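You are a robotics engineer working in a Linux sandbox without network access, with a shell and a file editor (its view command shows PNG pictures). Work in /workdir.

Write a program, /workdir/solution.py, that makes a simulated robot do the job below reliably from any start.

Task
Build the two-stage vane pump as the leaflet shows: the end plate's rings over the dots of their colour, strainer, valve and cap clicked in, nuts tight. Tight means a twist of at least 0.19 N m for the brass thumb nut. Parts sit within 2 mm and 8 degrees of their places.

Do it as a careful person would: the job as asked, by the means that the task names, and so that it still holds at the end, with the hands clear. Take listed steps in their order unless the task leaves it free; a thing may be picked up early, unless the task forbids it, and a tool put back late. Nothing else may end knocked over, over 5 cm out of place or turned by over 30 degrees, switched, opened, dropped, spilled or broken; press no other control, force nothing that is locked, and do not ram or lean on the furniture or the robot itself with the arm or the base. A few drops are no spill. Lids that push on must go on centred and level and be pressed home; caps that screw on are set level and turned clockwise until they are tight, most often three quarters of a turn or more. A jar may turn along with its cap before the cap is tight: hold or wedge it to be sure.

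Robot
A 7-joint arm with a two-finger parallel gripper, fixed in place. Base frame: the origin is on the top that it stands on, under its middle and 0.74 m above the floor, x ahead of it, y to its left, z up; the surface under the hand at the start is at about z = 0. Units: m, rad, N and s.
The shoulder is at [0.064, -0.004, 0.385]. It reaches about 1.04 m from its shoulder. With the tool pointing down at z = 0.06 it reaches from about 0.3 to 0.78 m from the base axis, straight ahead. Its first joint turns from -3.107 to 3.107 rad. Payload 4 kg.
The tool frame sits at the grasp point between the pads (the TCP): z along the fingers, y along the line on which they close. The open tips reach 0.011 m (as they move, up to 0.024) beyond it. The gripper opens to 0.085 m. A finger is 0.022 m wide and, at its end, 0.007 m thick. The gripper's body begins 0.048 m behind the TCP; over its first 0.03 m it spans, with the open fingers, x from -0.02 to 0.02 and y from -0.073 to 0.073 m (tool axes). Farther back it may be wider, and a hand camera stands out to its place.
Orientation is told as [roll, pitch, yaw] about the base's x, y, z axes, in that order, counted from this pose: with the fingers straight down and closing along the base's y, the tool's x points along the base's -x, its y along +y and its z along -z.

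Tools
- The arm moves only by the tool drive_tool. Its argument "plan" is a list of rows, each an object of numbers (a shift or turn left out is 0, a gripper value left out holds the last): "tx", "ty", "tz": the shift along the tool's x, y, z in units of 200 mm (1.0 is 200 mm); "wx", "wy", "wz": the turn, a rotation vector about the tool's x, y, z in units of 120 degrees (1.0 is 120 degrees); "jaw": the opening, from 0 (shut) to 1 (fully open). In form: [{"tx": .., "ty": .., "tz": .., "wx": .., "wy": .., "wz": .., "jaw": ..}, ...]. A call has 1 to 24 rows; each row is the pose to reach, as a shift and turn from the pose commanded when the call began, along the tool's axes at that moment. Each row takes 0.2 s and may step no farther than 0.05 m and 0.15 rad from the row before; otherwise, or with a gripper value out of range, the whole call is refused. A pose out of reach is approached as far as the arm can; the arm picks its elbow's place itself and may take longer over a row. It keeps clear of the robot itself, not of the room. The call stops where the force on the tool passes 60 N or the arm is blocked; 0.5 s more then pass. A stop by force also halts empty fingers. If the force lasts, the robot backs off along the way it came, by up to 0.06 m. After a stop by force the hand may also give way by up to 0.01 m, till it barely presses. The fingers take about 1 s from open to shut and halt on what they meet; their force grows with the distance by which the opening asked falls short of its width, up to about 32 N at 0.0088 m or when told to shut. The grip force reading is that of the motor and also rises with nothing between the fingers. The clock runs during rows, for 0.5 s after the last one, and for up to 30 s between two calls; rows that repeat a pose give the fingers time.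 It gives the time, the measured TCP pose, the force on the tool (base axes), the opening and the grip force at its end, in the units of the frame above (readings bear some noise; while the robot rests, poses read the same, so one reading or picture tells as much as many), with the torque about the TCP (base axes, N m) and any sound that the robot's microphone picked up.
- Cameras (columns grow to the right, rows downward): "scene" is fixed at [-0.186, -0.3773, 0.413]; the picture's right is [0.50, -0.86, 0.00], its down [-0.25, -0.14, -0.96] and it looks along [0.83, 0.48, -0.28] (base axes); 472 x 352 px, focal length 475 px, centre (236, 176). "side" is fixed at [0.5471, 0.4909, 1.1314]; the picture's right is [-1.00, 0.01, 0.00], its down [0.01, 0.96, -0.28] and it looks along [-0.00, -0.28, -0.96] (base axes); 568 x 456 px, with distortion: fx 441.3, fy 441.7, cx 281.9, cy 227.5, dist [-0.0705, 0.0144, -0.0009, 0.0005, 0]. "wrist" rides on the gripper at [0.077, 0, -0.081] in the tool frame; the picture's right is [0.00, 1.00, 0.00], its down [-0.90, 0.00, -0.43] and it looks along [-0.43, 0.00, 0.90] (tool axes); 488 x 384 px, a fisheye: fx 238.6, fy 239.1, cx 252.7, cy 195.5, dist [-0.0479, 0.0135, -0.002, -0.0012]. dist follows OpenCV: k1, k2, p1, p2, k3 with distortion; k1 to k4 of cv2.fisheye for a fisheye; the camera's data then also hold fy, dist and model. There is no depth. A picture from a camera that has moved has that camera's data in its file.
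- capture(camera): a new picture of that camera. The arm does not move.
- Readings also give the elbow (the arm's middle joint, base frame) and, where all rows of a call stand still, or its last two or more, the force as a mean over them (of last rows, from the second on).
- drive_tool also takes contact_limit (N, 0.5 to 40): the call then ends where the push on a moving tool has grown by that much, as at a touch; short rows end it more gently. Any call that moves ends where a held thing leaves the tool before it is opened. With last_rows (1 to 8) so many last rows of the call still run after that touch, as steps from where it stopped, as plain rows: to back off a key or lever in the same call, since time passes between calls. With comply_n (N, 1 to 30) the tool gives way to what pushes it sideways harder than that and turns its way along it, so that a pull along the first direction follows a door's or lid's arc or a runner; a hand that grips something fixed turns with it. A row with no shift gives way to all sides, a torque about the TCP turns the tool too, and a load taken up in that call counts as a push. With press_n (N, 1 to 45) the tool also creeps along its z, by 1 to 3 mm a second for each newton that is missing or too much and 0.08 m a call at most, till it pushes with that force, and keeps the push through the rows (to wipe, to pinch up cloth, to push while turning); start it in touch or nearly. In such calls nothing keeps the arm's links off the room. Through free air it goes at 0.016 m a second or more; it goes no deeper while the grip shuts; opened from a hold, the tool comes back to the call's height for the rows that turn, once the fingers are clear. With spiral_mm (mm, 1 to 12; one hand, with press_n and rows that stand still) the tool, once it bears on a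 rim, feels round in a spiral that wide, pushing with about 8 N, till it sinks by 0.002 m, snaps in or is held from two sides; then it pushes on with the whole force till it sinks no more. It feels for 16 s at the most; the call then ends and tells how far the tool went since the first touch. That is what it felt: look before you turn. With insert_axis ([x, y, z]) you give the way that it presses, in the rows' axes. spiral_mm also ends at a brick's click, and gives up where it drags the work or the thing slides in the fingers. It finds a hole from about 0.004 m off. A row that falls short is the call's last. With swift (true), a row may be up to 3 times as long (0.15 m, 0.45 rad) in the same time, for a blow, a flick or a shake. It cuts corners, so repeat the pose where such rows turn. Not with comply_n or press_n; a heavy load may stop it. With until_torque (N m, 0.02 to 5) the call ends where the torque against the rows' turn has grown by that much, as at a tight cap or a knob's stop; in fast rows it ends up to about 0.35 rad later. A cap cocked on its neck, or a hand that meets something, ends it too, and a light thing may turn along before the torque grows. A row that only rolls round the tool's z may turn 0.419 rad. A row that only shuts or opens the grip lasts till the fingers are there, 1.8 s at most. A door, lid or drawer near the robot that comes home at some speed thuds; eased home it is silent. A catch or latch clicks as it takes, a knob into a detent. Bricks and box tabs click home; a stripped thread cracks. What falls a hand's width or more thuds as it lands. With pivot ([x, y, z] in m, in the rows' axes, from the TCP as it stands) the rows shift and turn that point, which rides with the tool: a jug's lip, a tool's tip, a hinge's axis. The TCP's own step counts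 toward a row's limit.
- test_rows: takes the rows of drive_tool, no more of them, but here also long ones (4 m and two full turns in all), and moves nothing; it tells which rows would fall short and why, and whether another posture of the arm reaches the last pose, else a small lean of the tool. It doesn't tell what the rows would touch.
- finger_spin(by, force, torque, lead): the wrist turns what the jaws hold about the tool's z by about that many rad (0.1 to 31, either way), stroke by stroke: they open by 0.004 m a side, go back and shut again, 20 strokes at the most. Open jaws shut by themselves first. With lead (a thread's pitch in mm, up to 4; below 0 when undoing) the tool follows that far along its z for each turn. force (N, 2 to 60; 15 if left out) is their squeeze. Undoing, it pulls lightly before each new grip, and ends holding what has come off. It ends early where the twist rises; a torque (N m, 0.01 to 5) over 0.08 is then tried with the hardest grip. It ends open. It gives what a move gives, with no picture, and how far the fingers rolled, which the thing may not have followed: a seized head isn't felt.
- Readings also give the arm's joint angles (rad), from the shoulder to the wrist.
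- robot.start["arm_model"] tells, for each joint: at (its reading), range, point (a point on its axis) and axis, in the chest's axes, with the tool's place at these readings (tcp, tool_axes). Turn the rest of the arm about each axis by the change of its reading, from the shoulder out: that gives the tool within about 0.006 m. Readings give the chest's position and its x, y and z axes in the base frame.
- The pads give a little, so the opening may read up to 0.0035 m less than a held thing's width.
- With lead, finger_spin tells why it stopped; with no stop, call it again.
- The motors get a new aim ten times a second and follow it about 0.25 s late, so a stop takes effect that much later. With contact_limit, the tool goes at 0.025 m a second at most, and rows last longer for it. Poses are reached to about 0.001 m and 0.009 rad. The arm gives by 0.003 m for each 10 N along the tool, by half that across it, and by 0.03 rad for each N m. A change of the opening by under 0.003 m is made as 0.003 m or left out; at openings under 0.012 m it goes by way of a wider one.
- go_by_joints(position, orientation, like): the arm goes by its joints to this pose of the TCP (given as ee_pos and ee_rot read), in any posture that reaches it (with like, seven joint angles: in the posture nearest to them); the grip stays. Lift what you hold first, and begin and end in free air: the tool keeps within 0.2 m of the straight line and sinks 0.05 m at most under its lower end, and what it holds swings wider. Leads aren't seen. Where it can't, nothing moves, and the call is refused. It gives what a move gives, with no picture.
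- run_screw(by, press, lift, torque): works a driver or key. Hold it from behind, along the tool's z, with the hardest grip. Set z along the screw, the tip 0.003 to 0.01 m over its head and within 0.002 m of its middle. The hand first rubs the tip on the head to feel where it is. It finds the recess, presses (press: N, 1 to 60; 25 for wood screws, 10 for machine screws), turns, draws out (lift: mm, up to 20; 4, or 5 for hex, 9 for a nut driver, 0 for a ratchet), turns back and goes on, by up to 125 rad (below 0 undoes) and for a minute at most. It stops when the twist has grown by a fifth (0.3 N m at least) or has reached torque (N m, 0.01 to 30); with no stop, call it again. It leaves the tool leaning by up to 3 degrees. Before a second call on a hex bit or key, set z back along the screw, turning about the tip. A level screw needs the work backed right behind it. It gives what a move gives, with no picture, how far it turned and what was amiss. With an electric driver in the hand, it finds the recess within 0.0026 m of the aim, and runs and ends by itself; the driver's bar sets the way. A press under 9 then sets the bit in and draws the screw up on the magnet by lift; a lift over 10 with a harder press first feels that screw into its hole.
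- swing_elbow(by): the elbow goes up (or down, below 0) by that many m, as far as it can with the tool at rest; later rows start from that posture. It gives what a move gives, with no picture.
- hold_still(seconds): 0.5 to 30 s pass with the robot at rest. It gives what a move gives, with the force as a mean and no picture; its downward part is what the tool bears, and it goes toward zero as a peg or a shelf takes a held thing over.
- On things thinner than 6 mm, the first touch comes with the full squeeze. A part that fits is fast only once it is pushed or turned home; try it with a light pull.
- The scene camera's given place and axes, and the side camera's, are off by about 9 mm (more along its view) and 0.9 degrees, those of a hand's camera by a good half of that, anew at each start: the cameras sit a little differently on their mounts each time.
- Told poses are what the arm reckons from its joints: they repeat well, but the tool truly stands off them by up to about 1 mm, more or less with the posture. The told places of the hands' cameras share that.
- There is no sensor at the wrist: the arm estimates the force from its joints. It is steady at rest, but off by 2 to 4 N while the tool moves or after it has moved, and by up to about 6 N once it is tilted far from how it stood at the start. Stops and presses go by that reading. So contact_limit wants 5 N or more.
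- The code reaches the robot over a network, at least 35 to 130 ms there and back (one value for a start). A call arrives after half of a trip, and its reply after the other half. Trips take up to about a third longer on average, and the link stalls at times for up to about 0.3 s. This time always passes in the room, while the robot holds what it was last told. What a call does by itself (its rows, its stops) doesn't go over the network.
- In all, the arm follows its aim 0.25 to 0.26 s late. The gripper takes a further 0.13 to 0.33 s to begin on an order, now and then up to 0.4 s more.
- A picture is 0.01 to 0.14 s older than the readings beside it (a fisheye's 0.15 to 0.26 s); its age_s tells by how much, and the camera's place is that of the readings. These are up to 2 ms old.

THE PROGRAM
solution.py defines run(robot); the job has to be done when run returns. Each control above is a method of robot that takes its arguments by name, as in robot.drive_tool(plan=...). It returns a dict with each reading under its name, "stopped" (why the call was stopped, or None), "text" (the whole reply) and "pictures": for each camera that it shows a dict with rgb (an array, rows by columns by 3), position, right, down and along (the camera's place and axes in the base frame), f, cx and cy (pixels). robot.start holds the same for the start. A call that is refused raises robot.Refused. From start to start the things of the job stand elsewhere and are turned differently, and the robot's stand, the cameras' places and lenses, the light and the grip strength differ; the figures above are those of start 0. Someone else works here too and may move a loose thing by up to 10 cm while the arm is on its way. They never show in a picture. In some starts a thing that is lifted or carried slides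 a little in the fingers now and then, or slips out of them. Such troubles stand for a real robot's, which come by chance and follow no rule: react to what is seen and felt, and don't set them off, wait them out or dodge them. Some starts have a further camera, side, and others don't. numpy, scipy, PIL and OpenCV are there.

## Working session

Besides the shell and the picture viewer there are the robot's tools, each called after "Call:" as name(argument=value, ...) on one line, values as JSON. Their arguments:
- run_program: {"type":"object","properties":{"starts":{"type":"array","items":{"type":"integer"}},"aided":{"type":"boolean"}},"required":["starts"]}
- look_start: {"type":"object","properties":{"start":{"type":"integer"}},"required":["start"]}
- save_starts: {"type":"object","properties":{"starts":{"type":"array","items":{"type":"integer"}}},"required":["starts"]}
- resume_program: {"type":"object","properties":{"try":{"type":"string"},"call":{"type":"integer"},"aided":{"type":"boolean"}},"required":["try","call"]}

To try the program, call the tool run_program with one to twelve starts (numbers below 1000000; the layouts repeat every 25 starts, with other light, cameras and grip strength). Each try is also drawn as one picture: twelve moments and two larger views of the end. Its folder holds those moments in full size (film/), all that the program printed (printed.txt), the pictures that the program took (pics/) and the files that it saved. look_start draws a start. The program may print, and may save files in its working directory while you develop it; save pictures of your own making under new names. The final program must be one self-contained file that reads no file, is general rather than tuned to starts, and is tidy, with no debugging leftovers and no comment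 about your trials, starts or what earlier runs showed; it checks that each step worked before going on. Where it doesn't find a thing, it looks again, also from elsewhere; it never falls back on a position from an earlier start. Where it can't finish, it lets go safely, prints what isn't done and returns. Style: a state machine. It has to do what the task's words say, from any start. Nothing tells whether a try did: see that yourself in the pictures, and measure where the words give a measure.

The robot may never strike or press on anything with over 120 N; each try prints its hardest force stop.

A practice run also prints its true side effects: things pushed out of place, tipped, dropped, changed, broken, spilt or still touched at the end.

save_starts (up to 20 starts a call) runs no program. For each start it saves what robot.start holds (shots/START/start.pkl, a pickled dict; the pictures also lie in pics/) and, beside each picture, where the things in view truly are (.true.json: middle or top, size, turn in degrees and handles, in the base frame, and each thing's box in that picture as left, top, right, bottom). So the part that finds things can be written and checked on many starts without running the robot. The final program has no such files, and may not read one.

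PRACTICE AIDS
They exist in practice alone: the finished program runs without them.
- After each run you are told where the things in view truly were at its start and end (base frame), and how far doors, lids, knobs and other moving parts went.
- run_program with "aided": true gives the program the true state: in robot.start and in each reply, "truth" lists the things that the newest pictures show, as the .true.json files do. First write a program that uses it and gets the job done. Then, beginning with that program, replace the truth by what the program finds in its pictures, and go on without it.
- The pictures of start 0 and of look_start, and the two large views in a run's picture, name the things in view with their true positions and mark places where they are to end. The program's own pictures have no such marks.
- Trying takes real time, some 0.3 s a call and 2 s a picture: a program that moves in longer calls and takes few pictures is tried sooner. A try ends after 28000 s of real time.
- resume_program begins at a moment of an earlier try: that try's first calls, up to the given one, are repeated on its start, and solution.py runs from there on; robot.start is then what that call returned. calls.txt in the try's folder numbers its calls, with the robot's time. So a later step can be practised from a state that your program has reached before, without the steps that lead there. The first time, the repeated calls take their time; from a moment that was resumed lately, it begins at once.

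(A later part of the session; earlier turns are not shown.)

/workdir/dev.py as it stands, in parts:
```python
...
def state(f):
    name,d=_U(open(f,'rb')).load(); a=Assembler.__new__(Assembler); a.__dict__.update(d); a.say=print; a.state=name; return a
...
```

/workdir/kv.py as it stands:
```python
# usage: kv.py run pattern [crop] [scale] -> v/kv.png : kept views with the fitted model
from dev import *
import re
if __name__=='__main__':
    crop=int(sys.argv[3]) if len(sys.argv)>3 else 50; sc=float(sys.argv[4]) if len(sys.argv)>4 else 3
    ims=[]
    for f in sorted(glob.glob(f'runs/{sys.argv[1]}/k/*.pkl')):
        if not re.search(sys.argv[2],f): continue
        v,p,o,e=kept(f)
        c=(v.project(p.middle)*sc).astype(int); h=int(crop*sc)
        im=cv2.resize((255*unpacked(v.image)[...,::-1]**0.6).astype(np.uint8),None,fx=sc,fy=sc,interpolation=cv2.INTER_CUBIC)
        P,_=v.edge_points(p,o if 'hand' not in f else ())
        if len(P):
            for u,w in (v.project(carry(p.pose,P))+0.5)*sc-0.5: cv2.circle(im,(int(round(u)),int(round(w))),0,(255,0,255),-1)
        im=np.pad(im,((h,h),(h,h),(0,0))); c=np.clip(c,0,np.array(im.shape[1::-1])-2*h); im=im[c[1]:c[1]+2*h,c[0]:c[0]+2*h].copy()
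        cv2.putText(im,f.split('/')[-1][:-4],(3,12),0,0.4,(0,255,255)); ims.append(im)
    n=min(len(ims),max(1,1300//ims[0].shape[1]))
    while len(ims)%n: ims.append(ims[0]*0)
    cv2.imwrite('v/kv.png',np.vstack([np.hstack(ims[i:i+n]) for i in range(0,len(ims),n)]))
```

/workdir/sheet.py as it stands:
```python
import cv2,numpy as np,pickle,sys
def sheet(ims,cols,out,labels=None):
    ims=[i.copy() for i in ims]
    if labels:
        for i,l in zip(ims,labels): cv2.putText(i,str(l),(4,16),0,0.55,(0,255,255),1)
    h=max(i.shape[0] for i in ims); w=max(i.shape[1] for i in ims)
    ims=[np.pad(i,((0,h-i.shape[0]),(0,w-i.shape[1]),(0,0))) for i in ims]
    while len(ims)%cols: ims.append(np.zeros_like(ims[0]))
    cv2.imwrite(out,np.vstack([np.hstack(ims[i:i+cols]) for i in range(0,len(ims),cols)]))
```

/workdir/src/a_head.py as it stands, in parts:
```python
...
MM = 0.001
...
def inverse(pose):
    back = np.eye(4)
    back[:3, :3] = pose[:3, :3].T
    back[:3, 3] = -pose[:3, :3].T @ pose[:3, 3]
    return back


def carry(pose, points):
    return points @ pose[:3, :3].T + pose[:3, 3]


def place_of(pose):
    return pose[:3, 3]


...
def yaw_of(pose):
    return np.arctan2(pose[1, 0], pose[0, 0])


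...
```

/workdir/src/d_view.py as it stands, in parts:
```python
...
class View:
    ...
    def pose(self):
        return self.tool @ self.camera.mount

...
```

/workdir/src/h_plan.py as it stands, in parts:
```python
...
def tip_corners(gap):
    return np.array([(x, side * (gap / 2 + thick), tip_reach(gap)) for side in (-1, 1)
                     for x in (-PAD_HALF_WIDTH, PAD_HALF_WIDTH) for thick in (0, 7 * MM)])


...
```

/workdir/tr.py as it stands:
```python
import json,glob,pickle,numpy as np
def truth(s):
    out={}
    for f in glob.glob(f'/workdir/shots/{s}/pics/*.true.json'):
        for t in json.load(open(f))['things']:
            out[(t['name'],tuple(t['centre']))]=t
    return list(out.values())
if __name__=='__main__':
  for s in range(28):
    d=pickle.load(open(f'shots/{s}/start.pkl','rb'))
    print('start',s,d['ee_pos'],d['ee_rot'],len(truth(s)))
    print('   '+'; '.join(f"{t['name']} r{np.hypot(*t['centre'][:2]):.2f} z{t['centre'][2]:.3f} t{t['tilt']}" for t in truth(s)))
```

Call:
run_program(starts=[103,104,105,106,107,108,109,110,111,112])

```text
start 103: the program ran to its end; ended at 1391 s after 557 calls; force stops 0; side effects: none; picture: runs/051_start103/film.png
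truly, at the start (base frame, m): tall stator middle [0.327, -0.657, 0.015], turned -38.0 degrees; tall rotor middle [0.518, -0.663, 0.015], turned 13.0 degrees; tall vane middle [0.427, -0.483, 0.023], turned 110.0 degrees; tall vane middle [0.416, -0.454, 0.023], turned 110.0 degrees; middle plate middle [0.084, -0.396, 0.016], turned 119.0 degrees; short stator middle [0.355, -0.815, 0.009], turned -140.0 degrees; short rotor middle [0.357, -0.534, 0.009], turned 7.0 degrees; short vane middle [0.177, -0.668, 0.009], turned -46.0 degrees; short vane middle [0.307, -0.42, 0.009], turned -36.0 degrees; end plate middle [0.005, -0.44, 0.017], turned 119.0 degrees; steel spacer middle [-0.095, -0.405, 0.008], turned -122.0 degrees; steel spacer middle [0.157, -0.467, 0.008], turned 84.0 degrees; inlet strainer middle [0.178, -0.603, 0.009], turned 2.0 degrees; exhaust valve middle [-0.167, -0.412, 0.009], turned 98.0 degrees; shaft cap middle [0.143, -0.635, 0.009], turned 163.0 degrees; brass thumb nut middle [0.093, -0.24, 0.007], turned -179.0 degrees
truly, at the end (base frame, m): tall stator middle [0.24, -0.523, 0.053], turned -45.0 degrees; tall rotor middle [0.242, -0.522, 0.053], turned -45.0 degrees; tall vane middle [0.232, -0.512, 0.053], turned 135.0 degrees; tall vane middle [0.252, -0.532, 0.053], turned 135.0 degrees; middle plate middle [0.24, -0.523, 0.072], turned 135.0 degrees; short stator middle [0.24, -0.523, 0.085], turned -45.0 degrees; short rotor middle [0.242, -0.522, 0.085], turned -45.0 degrees; short vane middle [0.231, -0.511, 0.085], turned -46.0 degrees; short vane middle [0.253, -0.533, 0.085], turned -45.0 degrees; end plate middle [0.24, -0.523, 0.099], turned 135.0 degrees; steel spacer middle [0.208, -0.491, 0.112], turned -61.0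 degrees; steel spacer middle [0.273, -0.556, 0.112], turned 99.0 degrees; inlet strainer middle [0.259, -0.542, 0.107], turned 136.0 degrees; exhaust valve middle [0.222, -0.505, 0.107], turned 132.0 degrees; shaft cap middle [0.24, -0.523, 0.108], turned -152.0 degrees; brass thumb nut middle [0.208, -0.491, 0.127], turned -170.0 degrees

start 104: the program ran to its end; ended at 1354 s after 662 calls; force stops 0; side effects: none; picture: runs/051_start104/film.png
truly, at the start (base frame, m): tall stator middle [0.632, 0.171, 0.015], turned -40.0 degrees; tall rotor middle [0.545, 0.399, 0.015], turned 42.0 degrees; tall vane middle [0.614, 0.345, 0.023], turned -131.0 degrees; middle plate middle [0.357, -0.031, 0.016], turned -157.0 degrees; short stator middle [0.722, 0.499, 0.009], turned -72.0 degrees; short rotor middle [0.749, 0.171, 0.009], turned -80.0 degrees; short vane middle [0.38, 0.123, 0.009], turned -105.0 degrees; end plate middle [0.392, -0.114, 0.017], turned -157.0 degrees; steel spacer middle [0.444, 0.199, 0.008], turned -83.0 degrees; steel spacer middle [0.509, 0.005, 0.008], turned 72.0 degrees; inlet strainer middle [0.391, 0.161, 0.009], turned -11.0 degrees; exhaust valve middle [0.565, 0.07, 0.009], turned 84.0 degrees; shaft cap middle [0.427, 0.076, 0.017], turned 26.0 degrees; brass thumb nut middle [0.46, 0.013, 0.007], turned 56.0 degrees; brass thumb nut middle [0.293, -0.167, 0.007], turned 78.0 degrees
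truly, at the end (base frame, m): tall stator middle [0.488, 0.134, 0.053], turned 45.0 degrees; tall rotor middle [0.486, 0.136, 0.053], turned 45.0 degrees; tall vane middle [0.466, 0.188, 0.003], turned 120.0 degrees; tall vane middle [0.497, 0.146, 0.053], turned -135.0 degrees; middle plate middle [0.357, -0.031, 0.016], turned -157.0 degrees; short stator middle [0.722, 0.499, 0.009], turned -72.0 degrees; short rotor middle [0.749, 0.171, 0.009], turned -80.0 degrees; short vane middle [0.38, 0.123, 0.009], turned -105.0 degrees; short vane middle [0.681, 0.271, 0.009], turned 43.0 degrees; end plate middle [0.392, -0.114, 0.017], turned -157.0 degrees; steel spacer middle [0.418, 0.278, 0.008], turned 110.0 degrees; steel spacer middle [0.509, 0.005, 0.008], turned 72.0 degrees; inlet strainer middle [0.391, 0.161, 0.009], turned -11.0 degrees; exhaust valve middle [0.565, 0.07, 0.009], turned 84.0 degrees; shaft cap middle [0.427, 0.076, 0.017], turned 26.0 degrees; brass thumb nut middle [0.46, 0.013, 0.007], turned 56.0 degrees
bring: the arm was stopped on its way
bring: the arm was stopped on its way
grasp: the fingers haven't got the tall vane
grasp: the fingers haven't got the tall vane
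grasp: the fingers haven't got the tall vane
grasp: the fingers haven't got the tall vane
grasp: the fingers haven't got the tall vane
grasp: the fingers haven't got the tall vane
grasp: the fingers haven't got the tall vane
grasp: the fingers haven't got the tall vane
Not done: tall vane, middle plate, short rotor, short stator, short vane, short vane, end plate, cap, valve, strainer, spacer, spacer, nut, nut

start 105: the program ran to its end; ended at 1629 s after 703 calls; force stops 0; side effects: none; picture: runs/051_start105/film.png
truly, at the start (base frame, m): tall stator middle [0.635, 0.199, 0.015], turned -29.0 degrees; tall rotor middle [0.275, 0.233, 0.015], turned 172.0 degrees; tall vane middle [0.44, 0.312, 0.023], turned -129.0 degrees; tall vane middle [0.422, 0.289, 0.023], turned -129.0 degrees; middle plate middle [0.324, -0.067, 0.016], turned -132.0 degrees; short stator middle [0.475, 0.43, 0.009], turned 73.0 degrees; short rotor middle [0.547, 0.064, 0.009], turned 15.0 degrees; end plate middle [0.391, -0.127, 0.017], turned -132.0 degrees; steel spacer middle [0.525, -0.106, 0.008], turned 69.0 degrees; steel spacer middle [0.216, -0.112, 0.008], turned 148.0 degrees; inlet strainer middle [0.337, -0.323, 0.009], turned 17.0 degrees; exhaust valve middle [0.338, 0.137, 0.009], turned -110.0 degrees; shaft cap middle [0.46, 0.186, 0.01], turned -80.0 degrees; brass thumb nut middle [0.493, 0.032, 0.007], turned 130.0 degrees; brass thumb nut middle [0.168, -0.156, 0.007], turned 17.0 degrees; pump leaflet middle [0.708, -0.124, 0.133], turned -135.0 degrees
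truly, at the end (base frame, m): tall stator middle [0.452, 0.099, 0.053], turned 45.0 degrees; tall rotor middle [0.451, 0.101, 0.053], turned -135.0 degrees; middle plate middle [0.452, 0.099, 0.072], turned -135.0 degrees; short stator middle [0.452, 0.099, 0.085], turned 45.0 degrees; short rotor middle [0.451, 0.101, 0.085], turned 45.0 degrees; end plate middle [0.452, 0.099, 0.099], turned -135.0 degrees; steel spacer middle [0.485, 0.132, 0.112], turned 128.0 degrees; steel spacer middle [0.42, 0.067, 0.112], turned -138.0 degrees; inlet strainer middle [0.471, 0.118, 0.107], turned -66.0 degrees; exhaust valve middle [0.434, 0.081, 0.107], turned -128.0 degrees; shaft cap middle [0.452, 0.099, 0.108], turned 11.0 degrees; brass thumb nut middle [0.485, 0.131, 0.127], turned 163.0 degrees; brass thumb nut middle [0.42, 0.066, 0.127], turned 22.0 degrees; valve holder middle [0.276, 0.021, 0.006], turned -135.0 degrees; vane holder middle [0.412, 0.277, 0.007], turned -128.0 degrees; plate rest middle [0.358, -0.097, 0.006], turned -132.0 degrees
bring: the arm was stopped on its way
grasp: the short rotor didn't come up

start 106: the program ran to its end; ended at 1378 s after 565 calls; force stops 0; side effects: none; picture: runs/051_start106/film.png
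truly, at the start (base frame, m): tall stator middle [0.739, 0.202, 0.015], turned -40.0 degrees; tall rotor middle [0.499, 0.467, 0.015], turned -66.0 degrees; tall vane middle [0.485, 0.349, 0.023], turned -107.0 degrees; tall vane middle [0.476, 0.321, 0.023], turned -107.0 degrees; middle plate middle [0.359, -0.056, 0.016], turned -115.0 degrees; short stator middle [0.725, 0.348, 0.009], turned 143.0 degrees; short rotor middle [0.621, 0.301, 0.009], turned -11.0 degrees; short vane middle [0.561, 0.405, 0.009], turned -173.0 degrees; short vane middle [0.689, 0.302, 0.009], turned 45.0 degrees; end plate middle [0.44, -0.094, 0.017], turned -115.0 degrees; steel spacer middle [0.571, 0.077, 0.008], turned 149.0 degrees; steel spacer middle [0.319, 0.191, 0.008], turned -3.0 degrees; inlet strainer middle [0.688, 0.091, 0.009], turned -77.0 degrees; exhaust valve middle [0.603, 0.205, 0.009], turned -39.0 degrees; shaft cap middle [0.52, 0.208, 0.017], turned -144.0 degrees; brass thumb nut middle [0.37, 0.21, 0.007], turned -123.0 degrees
truly, at the end (base frame, m): tall stator middle [0.487, 0.134, 0.053], turned 45.0 degrees; tall rotor middle [0.486, 0.136, 0.053], turned -135.0 degrees; tall vane middle [0.475, 0.126, 0.053], turned -135.0 degrees; tall vane middle [0.496, 0.147, 0.053], turned -135.0 degrees; middle plate middle [0.488, 0.134, 0.072], turned -135.0 degrees; short stator middle [0.487, 0.134, 0.085], turned -135.0 degrees; short rotor middle [0.486, 0.136, 0.085], turned 45.0 degrees; short vane middle [0.476, 0.126, 0.085], turned -135.0 degrees; short vane middle [0.497, 0.147, 0.085], turned 45.0 degrees; end plate middle [0.488, 0.135, 0.099], turned -135.0 degrees; steel spacer middle [0.521, 0.167, 0.112], turned -170.0 degrees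; steel spacer middle [0.455, 0.102, 0.112], turned 12.0 degrees; inlet strainer middle [0.507, 0.153, 0.107], turned -119.0 degrees; exhaust valve middle [0.47, 0.116, 0.107], turned -141.0 degrees; shaft cap middle [0.488, 0.135, 0.108], turned -144.0 degrees; brass thumb nut middle [0.52, 0.167, 0.127], turned -143.0 degrees

start 107: the program ran to its end; ended at 1562 s after 653 calls; force stops 0; side effects: none; picture: runs/051_start107/film.png
truly, at the start (base frame, m): tall stator middle [0.741, 0.211, 0.015], turned -87.0 degrees; tall rotor middle [0.618, 0.108, 0.015], turned -3.0 degrees; middle plate middle [0.381, 0.02, 0.016], turned -129.0 degrees; short stator middle [0.835, 0.313, 0.009], turned -168.0 degrees; short rotor middle [0.671, 0.473, 0.009], turned -171.0 degrees; short vane middle [0.488, 0.052, 0.009], turned -75.0 degrees; end plate middle [0.451, -0.037, 0.017], turned -129.0 degrees; steel spacer middle [0.467, -0.145, 0.008], turned 99.0 degrees; steel spacer middle [0.321, -0.151, 0.008], turned 69.0 degrees; inlet strainer middle [0.431, 0.223, 0.009], turned 118.0 degrees; exhaust valve middle [0.263, -0.01, 0.009], turned -21.0 degrees; shaft cap middle [0.375, -0.103, 0.009], turned -123.0 degrees; brass thumb nut middle [0.295, -0.062, 0.007], turned 68.0 degrees; brass thumb nut middle [0.647, 0.048, 0.007], turned -144.0 degrees; vane holder middle [0.632, 0.305, 0.007], turned -113.0 degrees; valve holder middle [0.346, 0.092, 0.006], turned -135.0 degrees
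truly, at the end (base frame, m): tall stator middle [0.523, 0.17, 0.053], turned -135.0 degrees; tall rotor middle [0.521, 0.172, 0.053], turned 45.0 degrees; middle plate middle [0.523, 0.17, 0.072], turned -135.0 degrees; short stator middle [0.523, 0.17, 0.085], turned -135.0 degrees; short rotor middle [0.521, 0.172, 0.085], turned -135.0 degrees; end plate middle [0.523, 0.17, 0.099], turned -135.0 degrees; steel spacer middle [0.556, 0.203, 0.112], turned 159.0 degrees; steel spacer middle [0.491, 0.137, 0.112], turned 129.0 degrees; inlet strainer middle [0.542, 0.188, 0.107], turned -88.0 degrees; exhaust valve middle [0.505, 0.151, 0.107], turned 32.0 degrees; shaft cap middle [0.523, 0.17, 0.108], turned -60.0 degrees; brass thumb nut middle [0.491, 0.137, 0.127], turned 94.0 degrees; brass thumb nut middle [0.556, 0.202, 0.127], turned -137.0 degrees; valve holder middle [0.346, 0.092, 0.006], turned -135.0 degrees; plate rest middle [0.416, -0.009, 0.006], turned -129.0 degrees; vane holder middle [0.645, 0.312, 0.007], turned -66.0 degrees
approach: the tall vane isn't where it was

start 108: the program ran to its end; ended at 1466 s after 621 calls; force stops 0; side effects: none; picture: runs/051_start108/film.png
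truly, at the start (base frame, m): tall stator middle [0.718, 0.224, 0.015], turned -178.0 degrees; tall rotor middle [0.452, 0.213, 0.015], turned 51.0 degrees; middle plate middle [0.455, 0.029, 0.016], turned -141.0 degrees; short stator middle [0.793, 0.349, 0.009], turned 70.0 degrees; short rotor middle [0.905, 0.269, 0.009], turned -115.0 degrees; end plate middle [0.512, -0.041, 0.017], turned -141.0 degrees; steel spacer middle [0.355, -0.018, 0.008], turned -22.0 degrees; steel spacer middle [0.274, -0.042, 0.008], turned 167.0 degrees; inlet strainer middle [0.532, -0.158, 0.009], turned 47.0 degrees; exhaust valve middle [0.506, 0.293, 0.009], turned -121.0 degrees; shaft cap middle [0.602, 0.07, 0.009], turned 33.0 degrees; brass thumb nut middle [0.345, 0.168, 0.007], turned -97.0 degrees; brass thumb nut middle [0.382, -0.168, 0.007], turned -113.0 degrees; valve holder middle [0.382, 0.127, 0.006], turned -135.0 degrees; vane holder middle [0.509, 0.424, 0.007], turned -137.0 degrees
truly, at the end (base frame, m): tall stator middle [0.559, 0.205, 0.053], turned -135.0 degrees; tall rotor middle [0.557, 0.207, 0.053], turned 46.0 degrees; middle plate middle [0.559, 0.205, 0.072], turned -136.0 degrees; short stator middle [0.559, 0.205, 0.085], turned 45.0 degrees; short rotor middle [0.557, 0.207, 0.085], turned -135.0 degrees; end plate middle [0.559, 0.205, 0.099], turned -135.0 degrees; steel spacer middle [0.592, 0.237, 0.112], turned 23.0 degrees; steel spacer middle [0.527, 0.173, 0.112], turned -147.0 degrees; inlet strainer middle [0.577, 0.224, 0.107], turned -134.0 degrees; exhaust valve middle [0.541, 0.187, 0.107], turned -139.0 degrees; shaft cap middle [0.559, 0.205, 0.108], turned 78.0 degrees; brass thumb nut middle [0.591, 0.238,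 0.127], turned -129.0 degrees; brass thumb nut middle [0.526, 0.173, 0.127], turned -53.0 degrees; valve holder middle [0.382, 0.127, 0.006], turned -135.0 degrees; plate rest middle [0.484, -0.007, 0.006], turned -141.0 degrees; yellow vial middle [0.284, -0.168, 0.037], turned -135.0 degrees

start 109: the program ran to its end; ended at 1545 s after 614 calls; force stops 0; side effects: none; picture: runs/051_start109/film.png
truly, at the start (base frame, m): tall stator middle [0.716, 0.233, 0.015], turned 176.0 degrees; tall rotor middle [0.48, 0.289, 0.015], turned 11.0 degrees; tall vane middle [0.687, 0.42, 0.023], turned -152.0 degrees; tall vane middle [0.661, 0.406, 0.023], turned -152.0 degrees; middle plate middle [0.412, 0.024, 0.016], turned -131.0 degrees; short stator middle [0.841, 0.436, 0.009], turned -49.0 degrees; short rotor middle [0.82, 0.349, 0.009], turned 120.0 degrees; short vane middle [0.454, 0.118, 0.009], turned -93.0 degrees; end plate middle [0.479, -0.035, 0.017], turned -131.0 degrees; steel spacer middle [0.593, 0.152, 0.008], turned -166.0 degrees; steel spacer middle [0.341, 0.045, 0.008], turned 148.0 degrees; inlet strainer middle [0.419, -0.118, 0.009], turned 34.0 degrees; exhaust valve middle [0.309, 0.199, 0.009], turned -115.0 degrees; shaft cap middle [0.587, -0.09, 0.009], turned 45.0 degrees; brass thumb nut middle [0.506, -0.2, 0.007], turned -88.0 degrees; brass thumb nut middle [0.294, -0.025, 0.007], turned 164.0 degrees
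truly, at the end (base frame, m): tall stator middle [0.559, 0.205, 0.053], turned -135.0 degrees; tall rotor middle [0.557, 0.207, 0.053], turned 45.0 degrees; tall vane middle [0.547, 0.196, 0.053], turned 45.0 degrees; tall vane middle [0.568, 0.217, 0.053], turned -134.0 degrees; middle plate middle [0.559, 0.205, 0.072], turned -135.0 degrees; short stator middle [0.559, 0.205, 0.085], turned 45.0 degrees; short rotor middle [0.557, 0.207, 0.085], turned -134.0 degrees; short vane middle [0.567, 0.217, 0.085], turned -135.0 degrees; end plate middle [0.559, 0.205, 0.099], turned -135.0 degrees; steel spacer middle [0.592, 0.237, 0.112], turned -91.0 degrees; steel spacer middle [0.527, 0.173, 0.112], turned 178.0 degrees; inlet strainer middle [0.577, 0.224, 0.107], turned 67.0 degrees; exhaust valve middle [0.54, 0.187, 0.107], turned -108.0 degrees; shaft cap middle [0.559, 0.205, 0.108], turned 45.0 degrees; brass thumb nut middle [0.526, 0.172, 0.127], turned -46.0 degrees; brass thumb nut middle [0.591, 0.237, 0.127], turned 173.0 degrees
grasp: the fingers haven't got the strainer

start 110: the program ran to its end; ended at 1613 s after 745 calls; force stops 0; side effects: none; picture: runs/051_start110/film.png
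truly, at the start (base frame, m): tall stator middle [0.483, 0.318, 0.015], turned 175.0 degrees; tall rotor middle [0.716, 0.294, 0.015], turned 129.0 degrees; tall vane middle [0.667, 0.354, 0.023], turned -151.0 degrees; middle plate middle [0.454, 0.014, 0.016], turned -131.0 degrees; short stator middle [0.83, 0.308, 0.009], turned -142.0 degrees; short rotor middle [0.853, 0.446, 0.009], turned 10.0 degrees; short vane middle [0.62, 0.149, 0.009], turned -51.0 degrees; end plate middle [0.522, -0.045, 0.017], turned -131.0 degrees; steel spacer middle [0.356, 0.253, 0.008], turned 107.0 degrees; steel spacer middle [0.29, 0.097, 0.008], turned -132.0 degrees; inlet strainer middle [0.327, 0.15, 0.009], turned -111.0 degrees; exhaust valve middle [0.595, 0.086, 0.009], turned -115.0 degrees; shaft cap middle [0.418, 0.235, 0.009], turned -166.0 degrees; brass thumb nut middle [0.675, 0.083, 0.007], turned -118.0 degrees; brass thumb nut middle [0.312, 0.055, 0.007], turned -68.0 degrees; valve holder middle [0.382, 0.127, 0.006], turned -135.0 degrees
truly, at the end (base frame, m): tall stator middle [0.559, 0.205, 0.053], turned -135.0 degrees; tall rotor middle [0.557, 0.207, 0.053], turned -137.0 degrees; tall vane middle [0.568, 0.217, 0.053], turned -137.0 degrees; middle plate middle [0.559, 0.205, 0.072], turned -135.0 degrees; short stator middle [0.559, 0.205, 0.085], turned -135.0 degrees; short vane middle [0.568, 0.218, 0.085], turned 46.0 degrees; end plate middle [0.558, 0.205, 0.099], turned -135.0 degrees; steel spacer middle [0.591, 0.237, 0.112], turned 104.0 degrees; steel spacer middle [0.527, 0.173, 0.112], turned -117.0 degrees; inlet strainer middle [0.577, 0.223, 0.107], turned -123.0 degrees; exhaust valve middle [0.54, 0.187, 0.107],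 turned 56.0 degrees; shaft cap middle [0.558, 0.205, 0.108], turned -150.0 degrees; brass thumb nut middle [0.591, 0.237, 0.127], turned -112.0 degrees; brass thumb nut middle [0.526, 0.172, 0.127], turned 162.0 degrees; valve holder middle [0.382, 0.127, 0.006], turned -135.0 degrees; plate rest middle [0.488, -0.015, 0.006], turned -131.0 degrees
bring: the arm was stopped on its way
bring: the arm was stopped on its way

start 111: the program ran to its end; ended at 1588 s after 656 calls; force stops 0; side effects: none; picture: runs/051_start111/film.png
truly, at the start (base frame, m): tall stator middle [0.736, 0.28, 0.015], turned -93.0 degrees; tall rotor middle [0.645, 0.127, 0.015], turned -173.0 degrees; tall vane middle [0.679, 0.406, 0.023], turned -152.0 degrees; tall vane middle [0.652, 0.392, 0.023], turned -152.0 degrees; middle plate middle [0.448, 0.065, 0.016], turned -156.0 degrees; short stator middle [0.749, 0.497, 0.009], turned 56.0 degrees; short rotor middle [0.807, 0.412, 0.009], turned -73.0 degrees; short vane middle [0.544, 0.116, 0.009], turned -50.0 degrees; short vane middle [0.517, 0.336, 0.009], turned 42.0 degrees; end plate middle [0.485, -0.017, 0.017], turned -156.0 degrees; steel spacer middle [0.418, 0.309, 0.008], turned -121.0 degrees; steel spacer middle [0.32, -0.018, 0.008], turned 71.0 degrees; inlet strainer middle [0.691, 0.196, 0.009], turned -152.0 degrees; exhaust valve middle [0.488, 0.286, 0.009], turned -134.0 degrees; shaft cap middle [0.231, 0.09, 0.009], turned -63.0 degrees; brass thumb nut middle [0.458, 0.201, 0.007], turned -21.0 degrees
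truly, at the end (base frame, m): tall stator middle [0.558, 0.205, 0.053], turned -135.0 degrees; tall rotor middle [0.556, 0.207, 0.053], turned -135.0 degrees; tall vane middle [0.546, 0.196, 0.053], turned 45.0 degrees; tall vane middle [0.567, 0.217, 0.053], turned -136.0 degrees; middle plate middle [0.558, 0.205, 0.072], turned -135.0 degrees; short stator middle [0.558, 0.205, 0.085], turned 45.0 degrees; short rotor middle [0.557, 0.207, 0.085], turned 45.0 degrees; short vane middle [0.567, 0.218, 0.085], turned 43.0 degrees; short vane middle [0.546, 0.197, 0.085], turned 45.0 degrees; end plate middle [0.559, 0.206, 0.099], turned -135.0 degrees; steel spacer middle [0.591, 0.238, 0.112], turned -121.0 degrees; steel spacer middle [0.526, 0.173, 0.112], turned 116.0 degrees; inlet strainer middle [0.577, 0.224, 0.107], turned 35.0 degrees; exhaust valve middle [0.54, 0.187, 0.107], turned -131.0 degrees; shaft cap middle [0.559, 0.206, 0.108], turned -48.0 degrees; brass thumb nut middle [0.591, 0.238, 0.127], turned 17.0 degrees
approach: the tall rotor isn't where it was
grasp: the tall stator didn't come up

start 112: the program ran to its end; ended at 1389 s after 600 calls; force stops 0; side effects: none; picture: runs/051_start112/film.png
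truly, at the start (base frame, m): tall stator middle [0.688, 0.171, 0.015], turned -107.0 degrees; tall rotor middle [0.72, 0.469, 0.015], turned 172.0 degrees; tall vane middle [0.773, 0.356, 0.023], turned -159.0 degrees; tall vane middle [0.745, 0.345, 0.023], turned -159.0 degrees; middle plate middle [0.442, 0.041, 0.016], turned -130.0 degrees; short stator middle [0.847, 0.277, 0.009], turned 77.0 degrees; short rotor middle [0.64, 0.421, 0.009], turned -157.0 degrees; short vane middle [0.447, 0.197, 0.009], turned -164.0 degrees; short vane middle [0.555, 0.085, 0.009], turned -89.0 degrees; end plate middle [0.511, -0.017, 0.017], turned -130.0 degrees; steel spacer middle [0.387, -0.082, 0.008], turned -84.0 degrees; steel spacer middle [0.352, 0.315, 0.008], turned 179.0 degrees; inlet strainer middle [0.6, 0.371, 0.009], turned 33.0 degrees; exhaust valve middle [0.627, 0.303, 0.009], turned -15.0 degrees; shaft cap middle [0.516, 0.438, 0.009], turned 82.0 degrees; brass thumb nut middle [0.502, -0.162, 0.007], turned 179.0 degrees
truly, at the end (base frame, m): tall stator middle [0.558, 0.205, 0.053], turned -135.0 degrees; tall rotor middle [0.557, 0.207, 0.053], turned 49.0 degrees; tall vane middle [0.547, 0.195, 0.053], turned -131.0 degrees; tall vane middle [0.567, 0.218, 0.053], turned -133.0 degrees; middle plate middle [0.559, 0.205, 0.072], turned -135.0 degrees; short stator middle [0.558, 0.205, 0.085], turned 45.0 degrees; short rotor middle [0.557, 0.207, 0.085], turned -135.0 degrees; end plate middle [0.559, 0.205, 0.099], turned -135.0 degrees; steel spacer middle [0.526, 0.172, 0.112], turned -25.0 degrees; steel spacer middle [0.591, 0.238, 0.112], turned 180.0 degrees; inlet strainer middle [0.577, 0.224, 0.107], turned 45.0 degrees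; exhaust valve middle [0.54, 0.187, 0.107], turned 30.0 degrees; shaft cap middle [0.559, 0.205, 0.108], turned 90.0 degrees; brass thumb nut middle [0.526, 0.172, 0.127], turned -141.0 degrees; brass thumb nut middle [0.591, 0.237, 0.127], turned 174.0 degrees; valve holder middle [0.382, 0.127, 0.006], turned -135.0 degrees
```

```bash
cd /workdir && grep -n "" runs/051_start104/log.txt | sed -n '58,150p' | cut -c1-190; export OMP_NUM_THREADS=1; ls runs/051_start104/k | sed -n 10,40p | tr '\n' ' '
```

```text
58:tick_off [139 255s real 651 cpu 126] tall vane
59:choose [139 255s real 651 cpu 126] tall vane
60:approach [139 255s real 656 cpu 128] tall vane
61:   [139 255s] plan tall vane hold [ 4.    0.   41.41] up [-0.  0. -1.] True 0.023
62:   [143 265s] shown 0.91 1
63:   [143 265s] hover tall vane sup 0.88 n 73 merit 0.59 [-0.1  0.2 -0. ] [-0.  -0.  -0.3] 
64:grasp [143 265s real 659 cpu 128] tall vane
65:   [146 270s] gripped 5.3/4.9 31.5 [ 4.44  0.   40.86] [1.  0.3 0.7]
66:bring [148 272s real 661 cpu 128] tall vane
67:   [150 280s] TROUBLE the arm was stopped on its way stopped in row 1: the held thing left the tool; the commanded pose is now the measured one
68:recover [150 280s real 667 cpu 129] tall vane
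69:survey [154 284s real 668 cpu 129] tall vane
70:   [194 345s] surveyed 13 missing [] ['tall vane 0.72 lying']
71:choose [194 345s real 748 cpu 161] tall vane
72:approach [194 345s real 932 cpu 261] tall vane
73:   [194 345s] plan tall vane hold [-8.26 -0.   42.24] up [ 0.71  0.   -0.71] False 0.028
74:   [199 389s] shown 1.00 1
75:   [199 389s] hover tall vane sup 0.70 n 82 merit 0.59 [-0.6  0.1  0. ] [0.  0.  0.8] 
76:grasp [199 389s real 945 cpu 265] tall vane
77:   [201 393s] touch -1.8594518926426489 [1.5 1.5 4.1]
78:   [203 395s] gripped 10.5/10.0 33.3 [-9.18 -0.   42.01] [2.  2.1 2.8]
79:bring [205 398s real 948 cpu 265] tall vane
80:   [206 403s] TROUBLE the arm was stopped on its way heard: thud | stopped in row 13: the held thing left the tool; the commanded pose is now the measured one
81:recover [206 403s real 952 cpu 267] tall vane
82:survey [210 408s real 954 cpu 267] tall vane
83:   [249 472s] surveyed 13 missing [] ['tall vane 0.57 lying']
84:choose [249 472s real 1017 cpu 300] tall vane
85:approach [249 472s real 1170 cpu 419] tall vane
86:   [249 472s] plan tall vane hold [-8.   14.5  24.32] up [-0. -1. -0.] False 0.047
87:   [254 514s] shown 0.99 1
88:   [254 514s] hover tall vane sup 0.67 n 91 merit 0.58 [ 0.2  1.5 -0. ] [-0. -0. -1.] 
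89:grasp [254 514s real 1179 cpu 420] tall vane
90:   [256 518s] touch 0.5482784661104516 [-0.7  1.2  3.9]
91:   [258 521s] gripped 0.0/29.0 26.6 [-8.8  14.5  26.07] [0.8 0.2 2.2]
92:   [259 522s] TROUBLE the fingers haven't got the tall vane 
93:recover [259 522s real 1181 cpu 420] tall vane
94:survey [263 529s real 1182 cpu 420] tall vane
95:   [304 581s] surveyed 13 missing [] ['tall vane 0.55 lying']
96:choose [304 581s real 1241 cpu 456] tall vane
97:approach [304 581s real 1328 cpu 538] tall vane
98:   [304 581s] plan tall vane hold [ 1.27 14.18 27.1 ] up [ 0.19 -0.98 -0.09] False 0.047
99:   [309 621s] shown 0.71 1
100:   [309 621s] hover tall vane sup 0.81 n 74 merit 0.54 [-0.2 -0.9  0. ] [-0.  -0.  -0.4] 
101:grasp [309 621s real 1337 cpu 539] tall vane
102:   [312 627s] gripped 0.0/29.0 27.6 [ 2.24 14.5  28.68] [-1.5  0.8  1.9]
103:   [313 629s] TROUBLE the fingers haven't got the tall vane 
104:recover [313 629s real 1339 cpu 539] tall vane
105:survey [317 636s real 1340 cpu 539] tall vane
106:   [357 692s] surveyed 13 missing [] ['tall vane 0.61 lying']
107:choose [357 692s real 1386 cpu 564] tall vane
108:approach [357 692s real 1440 cpu 618] tall vane
109:   [357 692s] plan tall vane hold [-10.    14.5   26.33] up [-0. -1. -0.] False 0.037
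110:   [362 731s] shown 1.00 1
111:   [362 731s] hover tall vane sup 0.80 n 96 merit 0.69 [ 0.1  0.1 -0. ] [-0. -0. -1.] 
112:grasp [362 731s real 1449 cpu 620] tall vane
113:   [364 735s] touch -2.2959879781455155 [0.8 0.7 2.3]
114:   [366 738s] gripped 0.0/29.0 27.8 [-9.99 14.5  27.26] [0.8 0.9 1.6]
115:   [367 739s] TROUBLE the fingers haven't got the tall vane 
116:recover [367 739s real 1451 cpu 620] tall vane
117:survey [371 745s real 1452 cpu 620] tall vane
118:   [411 804s] surveyed 13 missing [] ['tall vane 0.61 lying']
119:choose [411 804s real 1500 cpu 646] tall vane
120:approach [411 804s real 1576 cpu 722] tall vane
121:   [411 804s] plan tall vane hold [ -0.   -14.5   25.82] up [-0.  1. -0.] False 0.047
122:   [416 843s] shown 1.00 1
123:   [416 843s] hover tall vane sup 0.80 n 96 merit 0.71 [ 0.1 -0.6  0. ] [0.  0.  1.6] 
124:grasp [416 843s real 1584 cpu 723] tall vane
125:   [418 847s] touch -1.530174184058871 [0.2 1.8 2.3]
126:   [420 850s] gripped 0.0/29.0 26.1 [ -0.5  -14.5   25.52] [1.6 2.7 1.9]
127:   [421 851s] TROUBLE the fingers haven't got the tall vane 
128:recover [421 851s real 1586 cpu 723] tall vane
129:survey [425 858s real 1588 cpu 723] tall vane
130:   [470 925s] surveyed 13 missing [] ['tall vane 0.72 lying']
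131:choose [470 925s real 1645 cpu 759] tall vane
132:approach [470 925s real 1738 cpu 852] tall vane
133:   [470 925s] plan tall vane hold [  0.07 -14.5   26.55] up [-0.    1.   -0.02] False 0.047
134:   [475 964s] shown 0.99 1
135:   [475 964s] hover tall vane sup 0.76 n 96 merit 0.68 [-0.2  0.5 -0. ] [0.  0.  0.6] 
136:grasp [475 964s real 1745 cpu 854] tall vane
137:   [478 970s] gripped 0.0/29.0 23.8 [  0.15 -14.5   27.6 ] [0.5 2.4 4.3]
138:   [479 971s] TROUBLE the fingers haven't got the tall vane 
139:recover [479 971s real 1747 cpu 854] tall vane
140:survey [483 978s real 1748 cpu 854] tall vane
141:   [529 1046s] surveyed 13 missing [] ['tall vane 0.72 lying']
142:choose [529 1046s real 1795 cpu 879] tall vane
143:approach [529 1046s real 1916 cpu 1001] tall vane
144:   [529 1046s] plan tall vane hold [ -9.97 -14.5   25.99] up [-0.    1.   -0.01] False 0.037
145:   [534 1086s] shown 1.00 1
146:   [534 1086s] hover tall vane sup 0.76 n 96 merit 0.68 [ 0.3 -0.3 -0. ] [0.  0.  0.2] 
147:grasp [534 1086s real 1925 cpu 1003] tall vane
148:   [538 1092s] gripped 0.0/29.0 23.6 [-10.38 -14.5   26.06] [ 0.1 -0.1  1.5]
149:   [539 1094s] TROUBLE the fingers haven't got the tall vane 
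150:recover [539 1094s real 1927 cpu 1003] tall vane
0199_hover_tall_vane.pkl 0254_hover_tall_vane.pkl 0309_hover_tall_vane.pkl 0362_hover_tall_vane.pkl 0416_hover_tall_vane.pkl 0475_hover_tall_vane.pkl 0534_hover_tall_vane.pkl 0594_hover_tall_vane.pkl 0653_hover_tall_vane.pkl 
```

```bash
cd /workdir && export OMP_NUM_THREADS=1; cat > t84.py <<'E'
from dev import *
for n in (199,254,309,362,416,475,534,594,653):
    a=state(f'runs/051_start104/st/{n}.pkl'); p=a.part; t=p.pose@inverse(a.transfer.hold)
    loc=carry(inverse(a.base.pose),p.middle)/MM
    print(n,a.state,'base-local',loc.round(1),'axis yaw %.0f'%np.degrees(np.arctan2(p.pose[1,2],p.pose[0,2])-yaw_of(a.base.pose)),'lean %.0f'%np.degrees(np.arccos(-t[2,2])),'tips z',(carry(t,tip_corners(a.transfer.width))[:,2].min()/MM).round(1),'bottom %.1f'%(p.bottom/MM),'floor %.1f'%(a.floor/MM), (place_of(a.transfer.hold)/MM).round(1))
E
python3 t84.py; python3 kv.py 051_start104 '0(2|3|4|5|6).._hover' 70 2.2; grep -h "gripped" runs/04[0-9]*/log.txt runs/051*/log.txt | grep "/29.0\|/17.0" | cut -c1-100 | head -20
```

```text
199 grasp base-local [ -17.9 -129.     2.5] axis yaw 176 lean 45 tips z 1.4 bottom -0.1 floor 0.2 [-8.3 -0.  42.2]
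254 grasp base-local [-17.8 -56.3   5.2] axis yaw 152 lean 25 tips z 4.4 bottom 2.8 floor 0.2 [-8.  14.5 24.3]
309 grasp base-local [-18.3 -57.3   2.5] axis yaw -28 lean 25 tips z 1.4 bottom 0.0 floor 0.2 [ 1.3 14.2 27.1]
362 grasp base-local [-19.9 -55.6   2.5] axis yaw -22 lean 10 tips z 1.3 bottom 0.0 floor 0.2 [-10.   14.5  26.3]
416 grasp base-local [-19.2 -55.5   4.6] axis yaw 162 lean 10 tips z 4.8 bottom 2.2 floor 0.2 [ -0.  -14.5  25.8]
475 grasp base-local [-19.4 -54.    3. ] axis yaw 163 lean 17 tips z 2.2 bottom -0.0 floor 0.2 [  0.1 -14.5  26.5]
534 grasp base-local [-18.8 -54.6   3.7] axis yaw 164 lean 10 tips z 2.1 bottom 0.5 floor 0.2 [-10.  -14.5  26. ]
594 grasp base-local [-19.5 -54.1   3.8] axis yaw 164 lean 10 tips z 2.2 bottom 0.6 floor 0.2 [-10.  -14.5  25.8]
653 grasp base-local [-23.2 -54.1   3.9] axis yaw 164 lean 10 tips z 2.4 bottom 0.6 floor 0.2 [ -9.  -14.5  25.9]
   [690 1382s] gripped 17.7/17.0 35.0 [-5.59 -8.5  22.58] [-0.6 -0.8  5.3]
   [258 521s] gripped 0.0/29.0 26.6 [-8.8  14.5  26.07] [0.8 0.2 2.2]
   [312 627s] gripped 0.0/29.0 27.6 [ 2.24 14.5  28.68] [-1.5  0.8  1.9]
   [366 738s] gripped 0.0/29.0 27.8 [-9.99 14.5  27.26] [0.8 0.9 1.6]
   [420 850s] gripped 0.0/29.0 26.1 [ -0.5  -14.5   25.52] [1.6 2.7 1.9]
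   [478 970s] gripped 0.0/29.0 23.8 [  0.15 -14.5   27.6 ] [0.5 2.4 4.3]
   [538 1092s] gripped 0.0/29.0 23.6 [-10.38 -14.5   26.06] [ 0.1 -0.1  1.5]
   [597 1217s] gripped 0.0/29.0 23.4 [-10.01 -14.5   26.07] [0.6 1.9 0.6]
   [656 1341s] gripped 0.0/29.0 25.6 [ -8.96 -14.5   26.16] [1.6 0.5 0.5]
```

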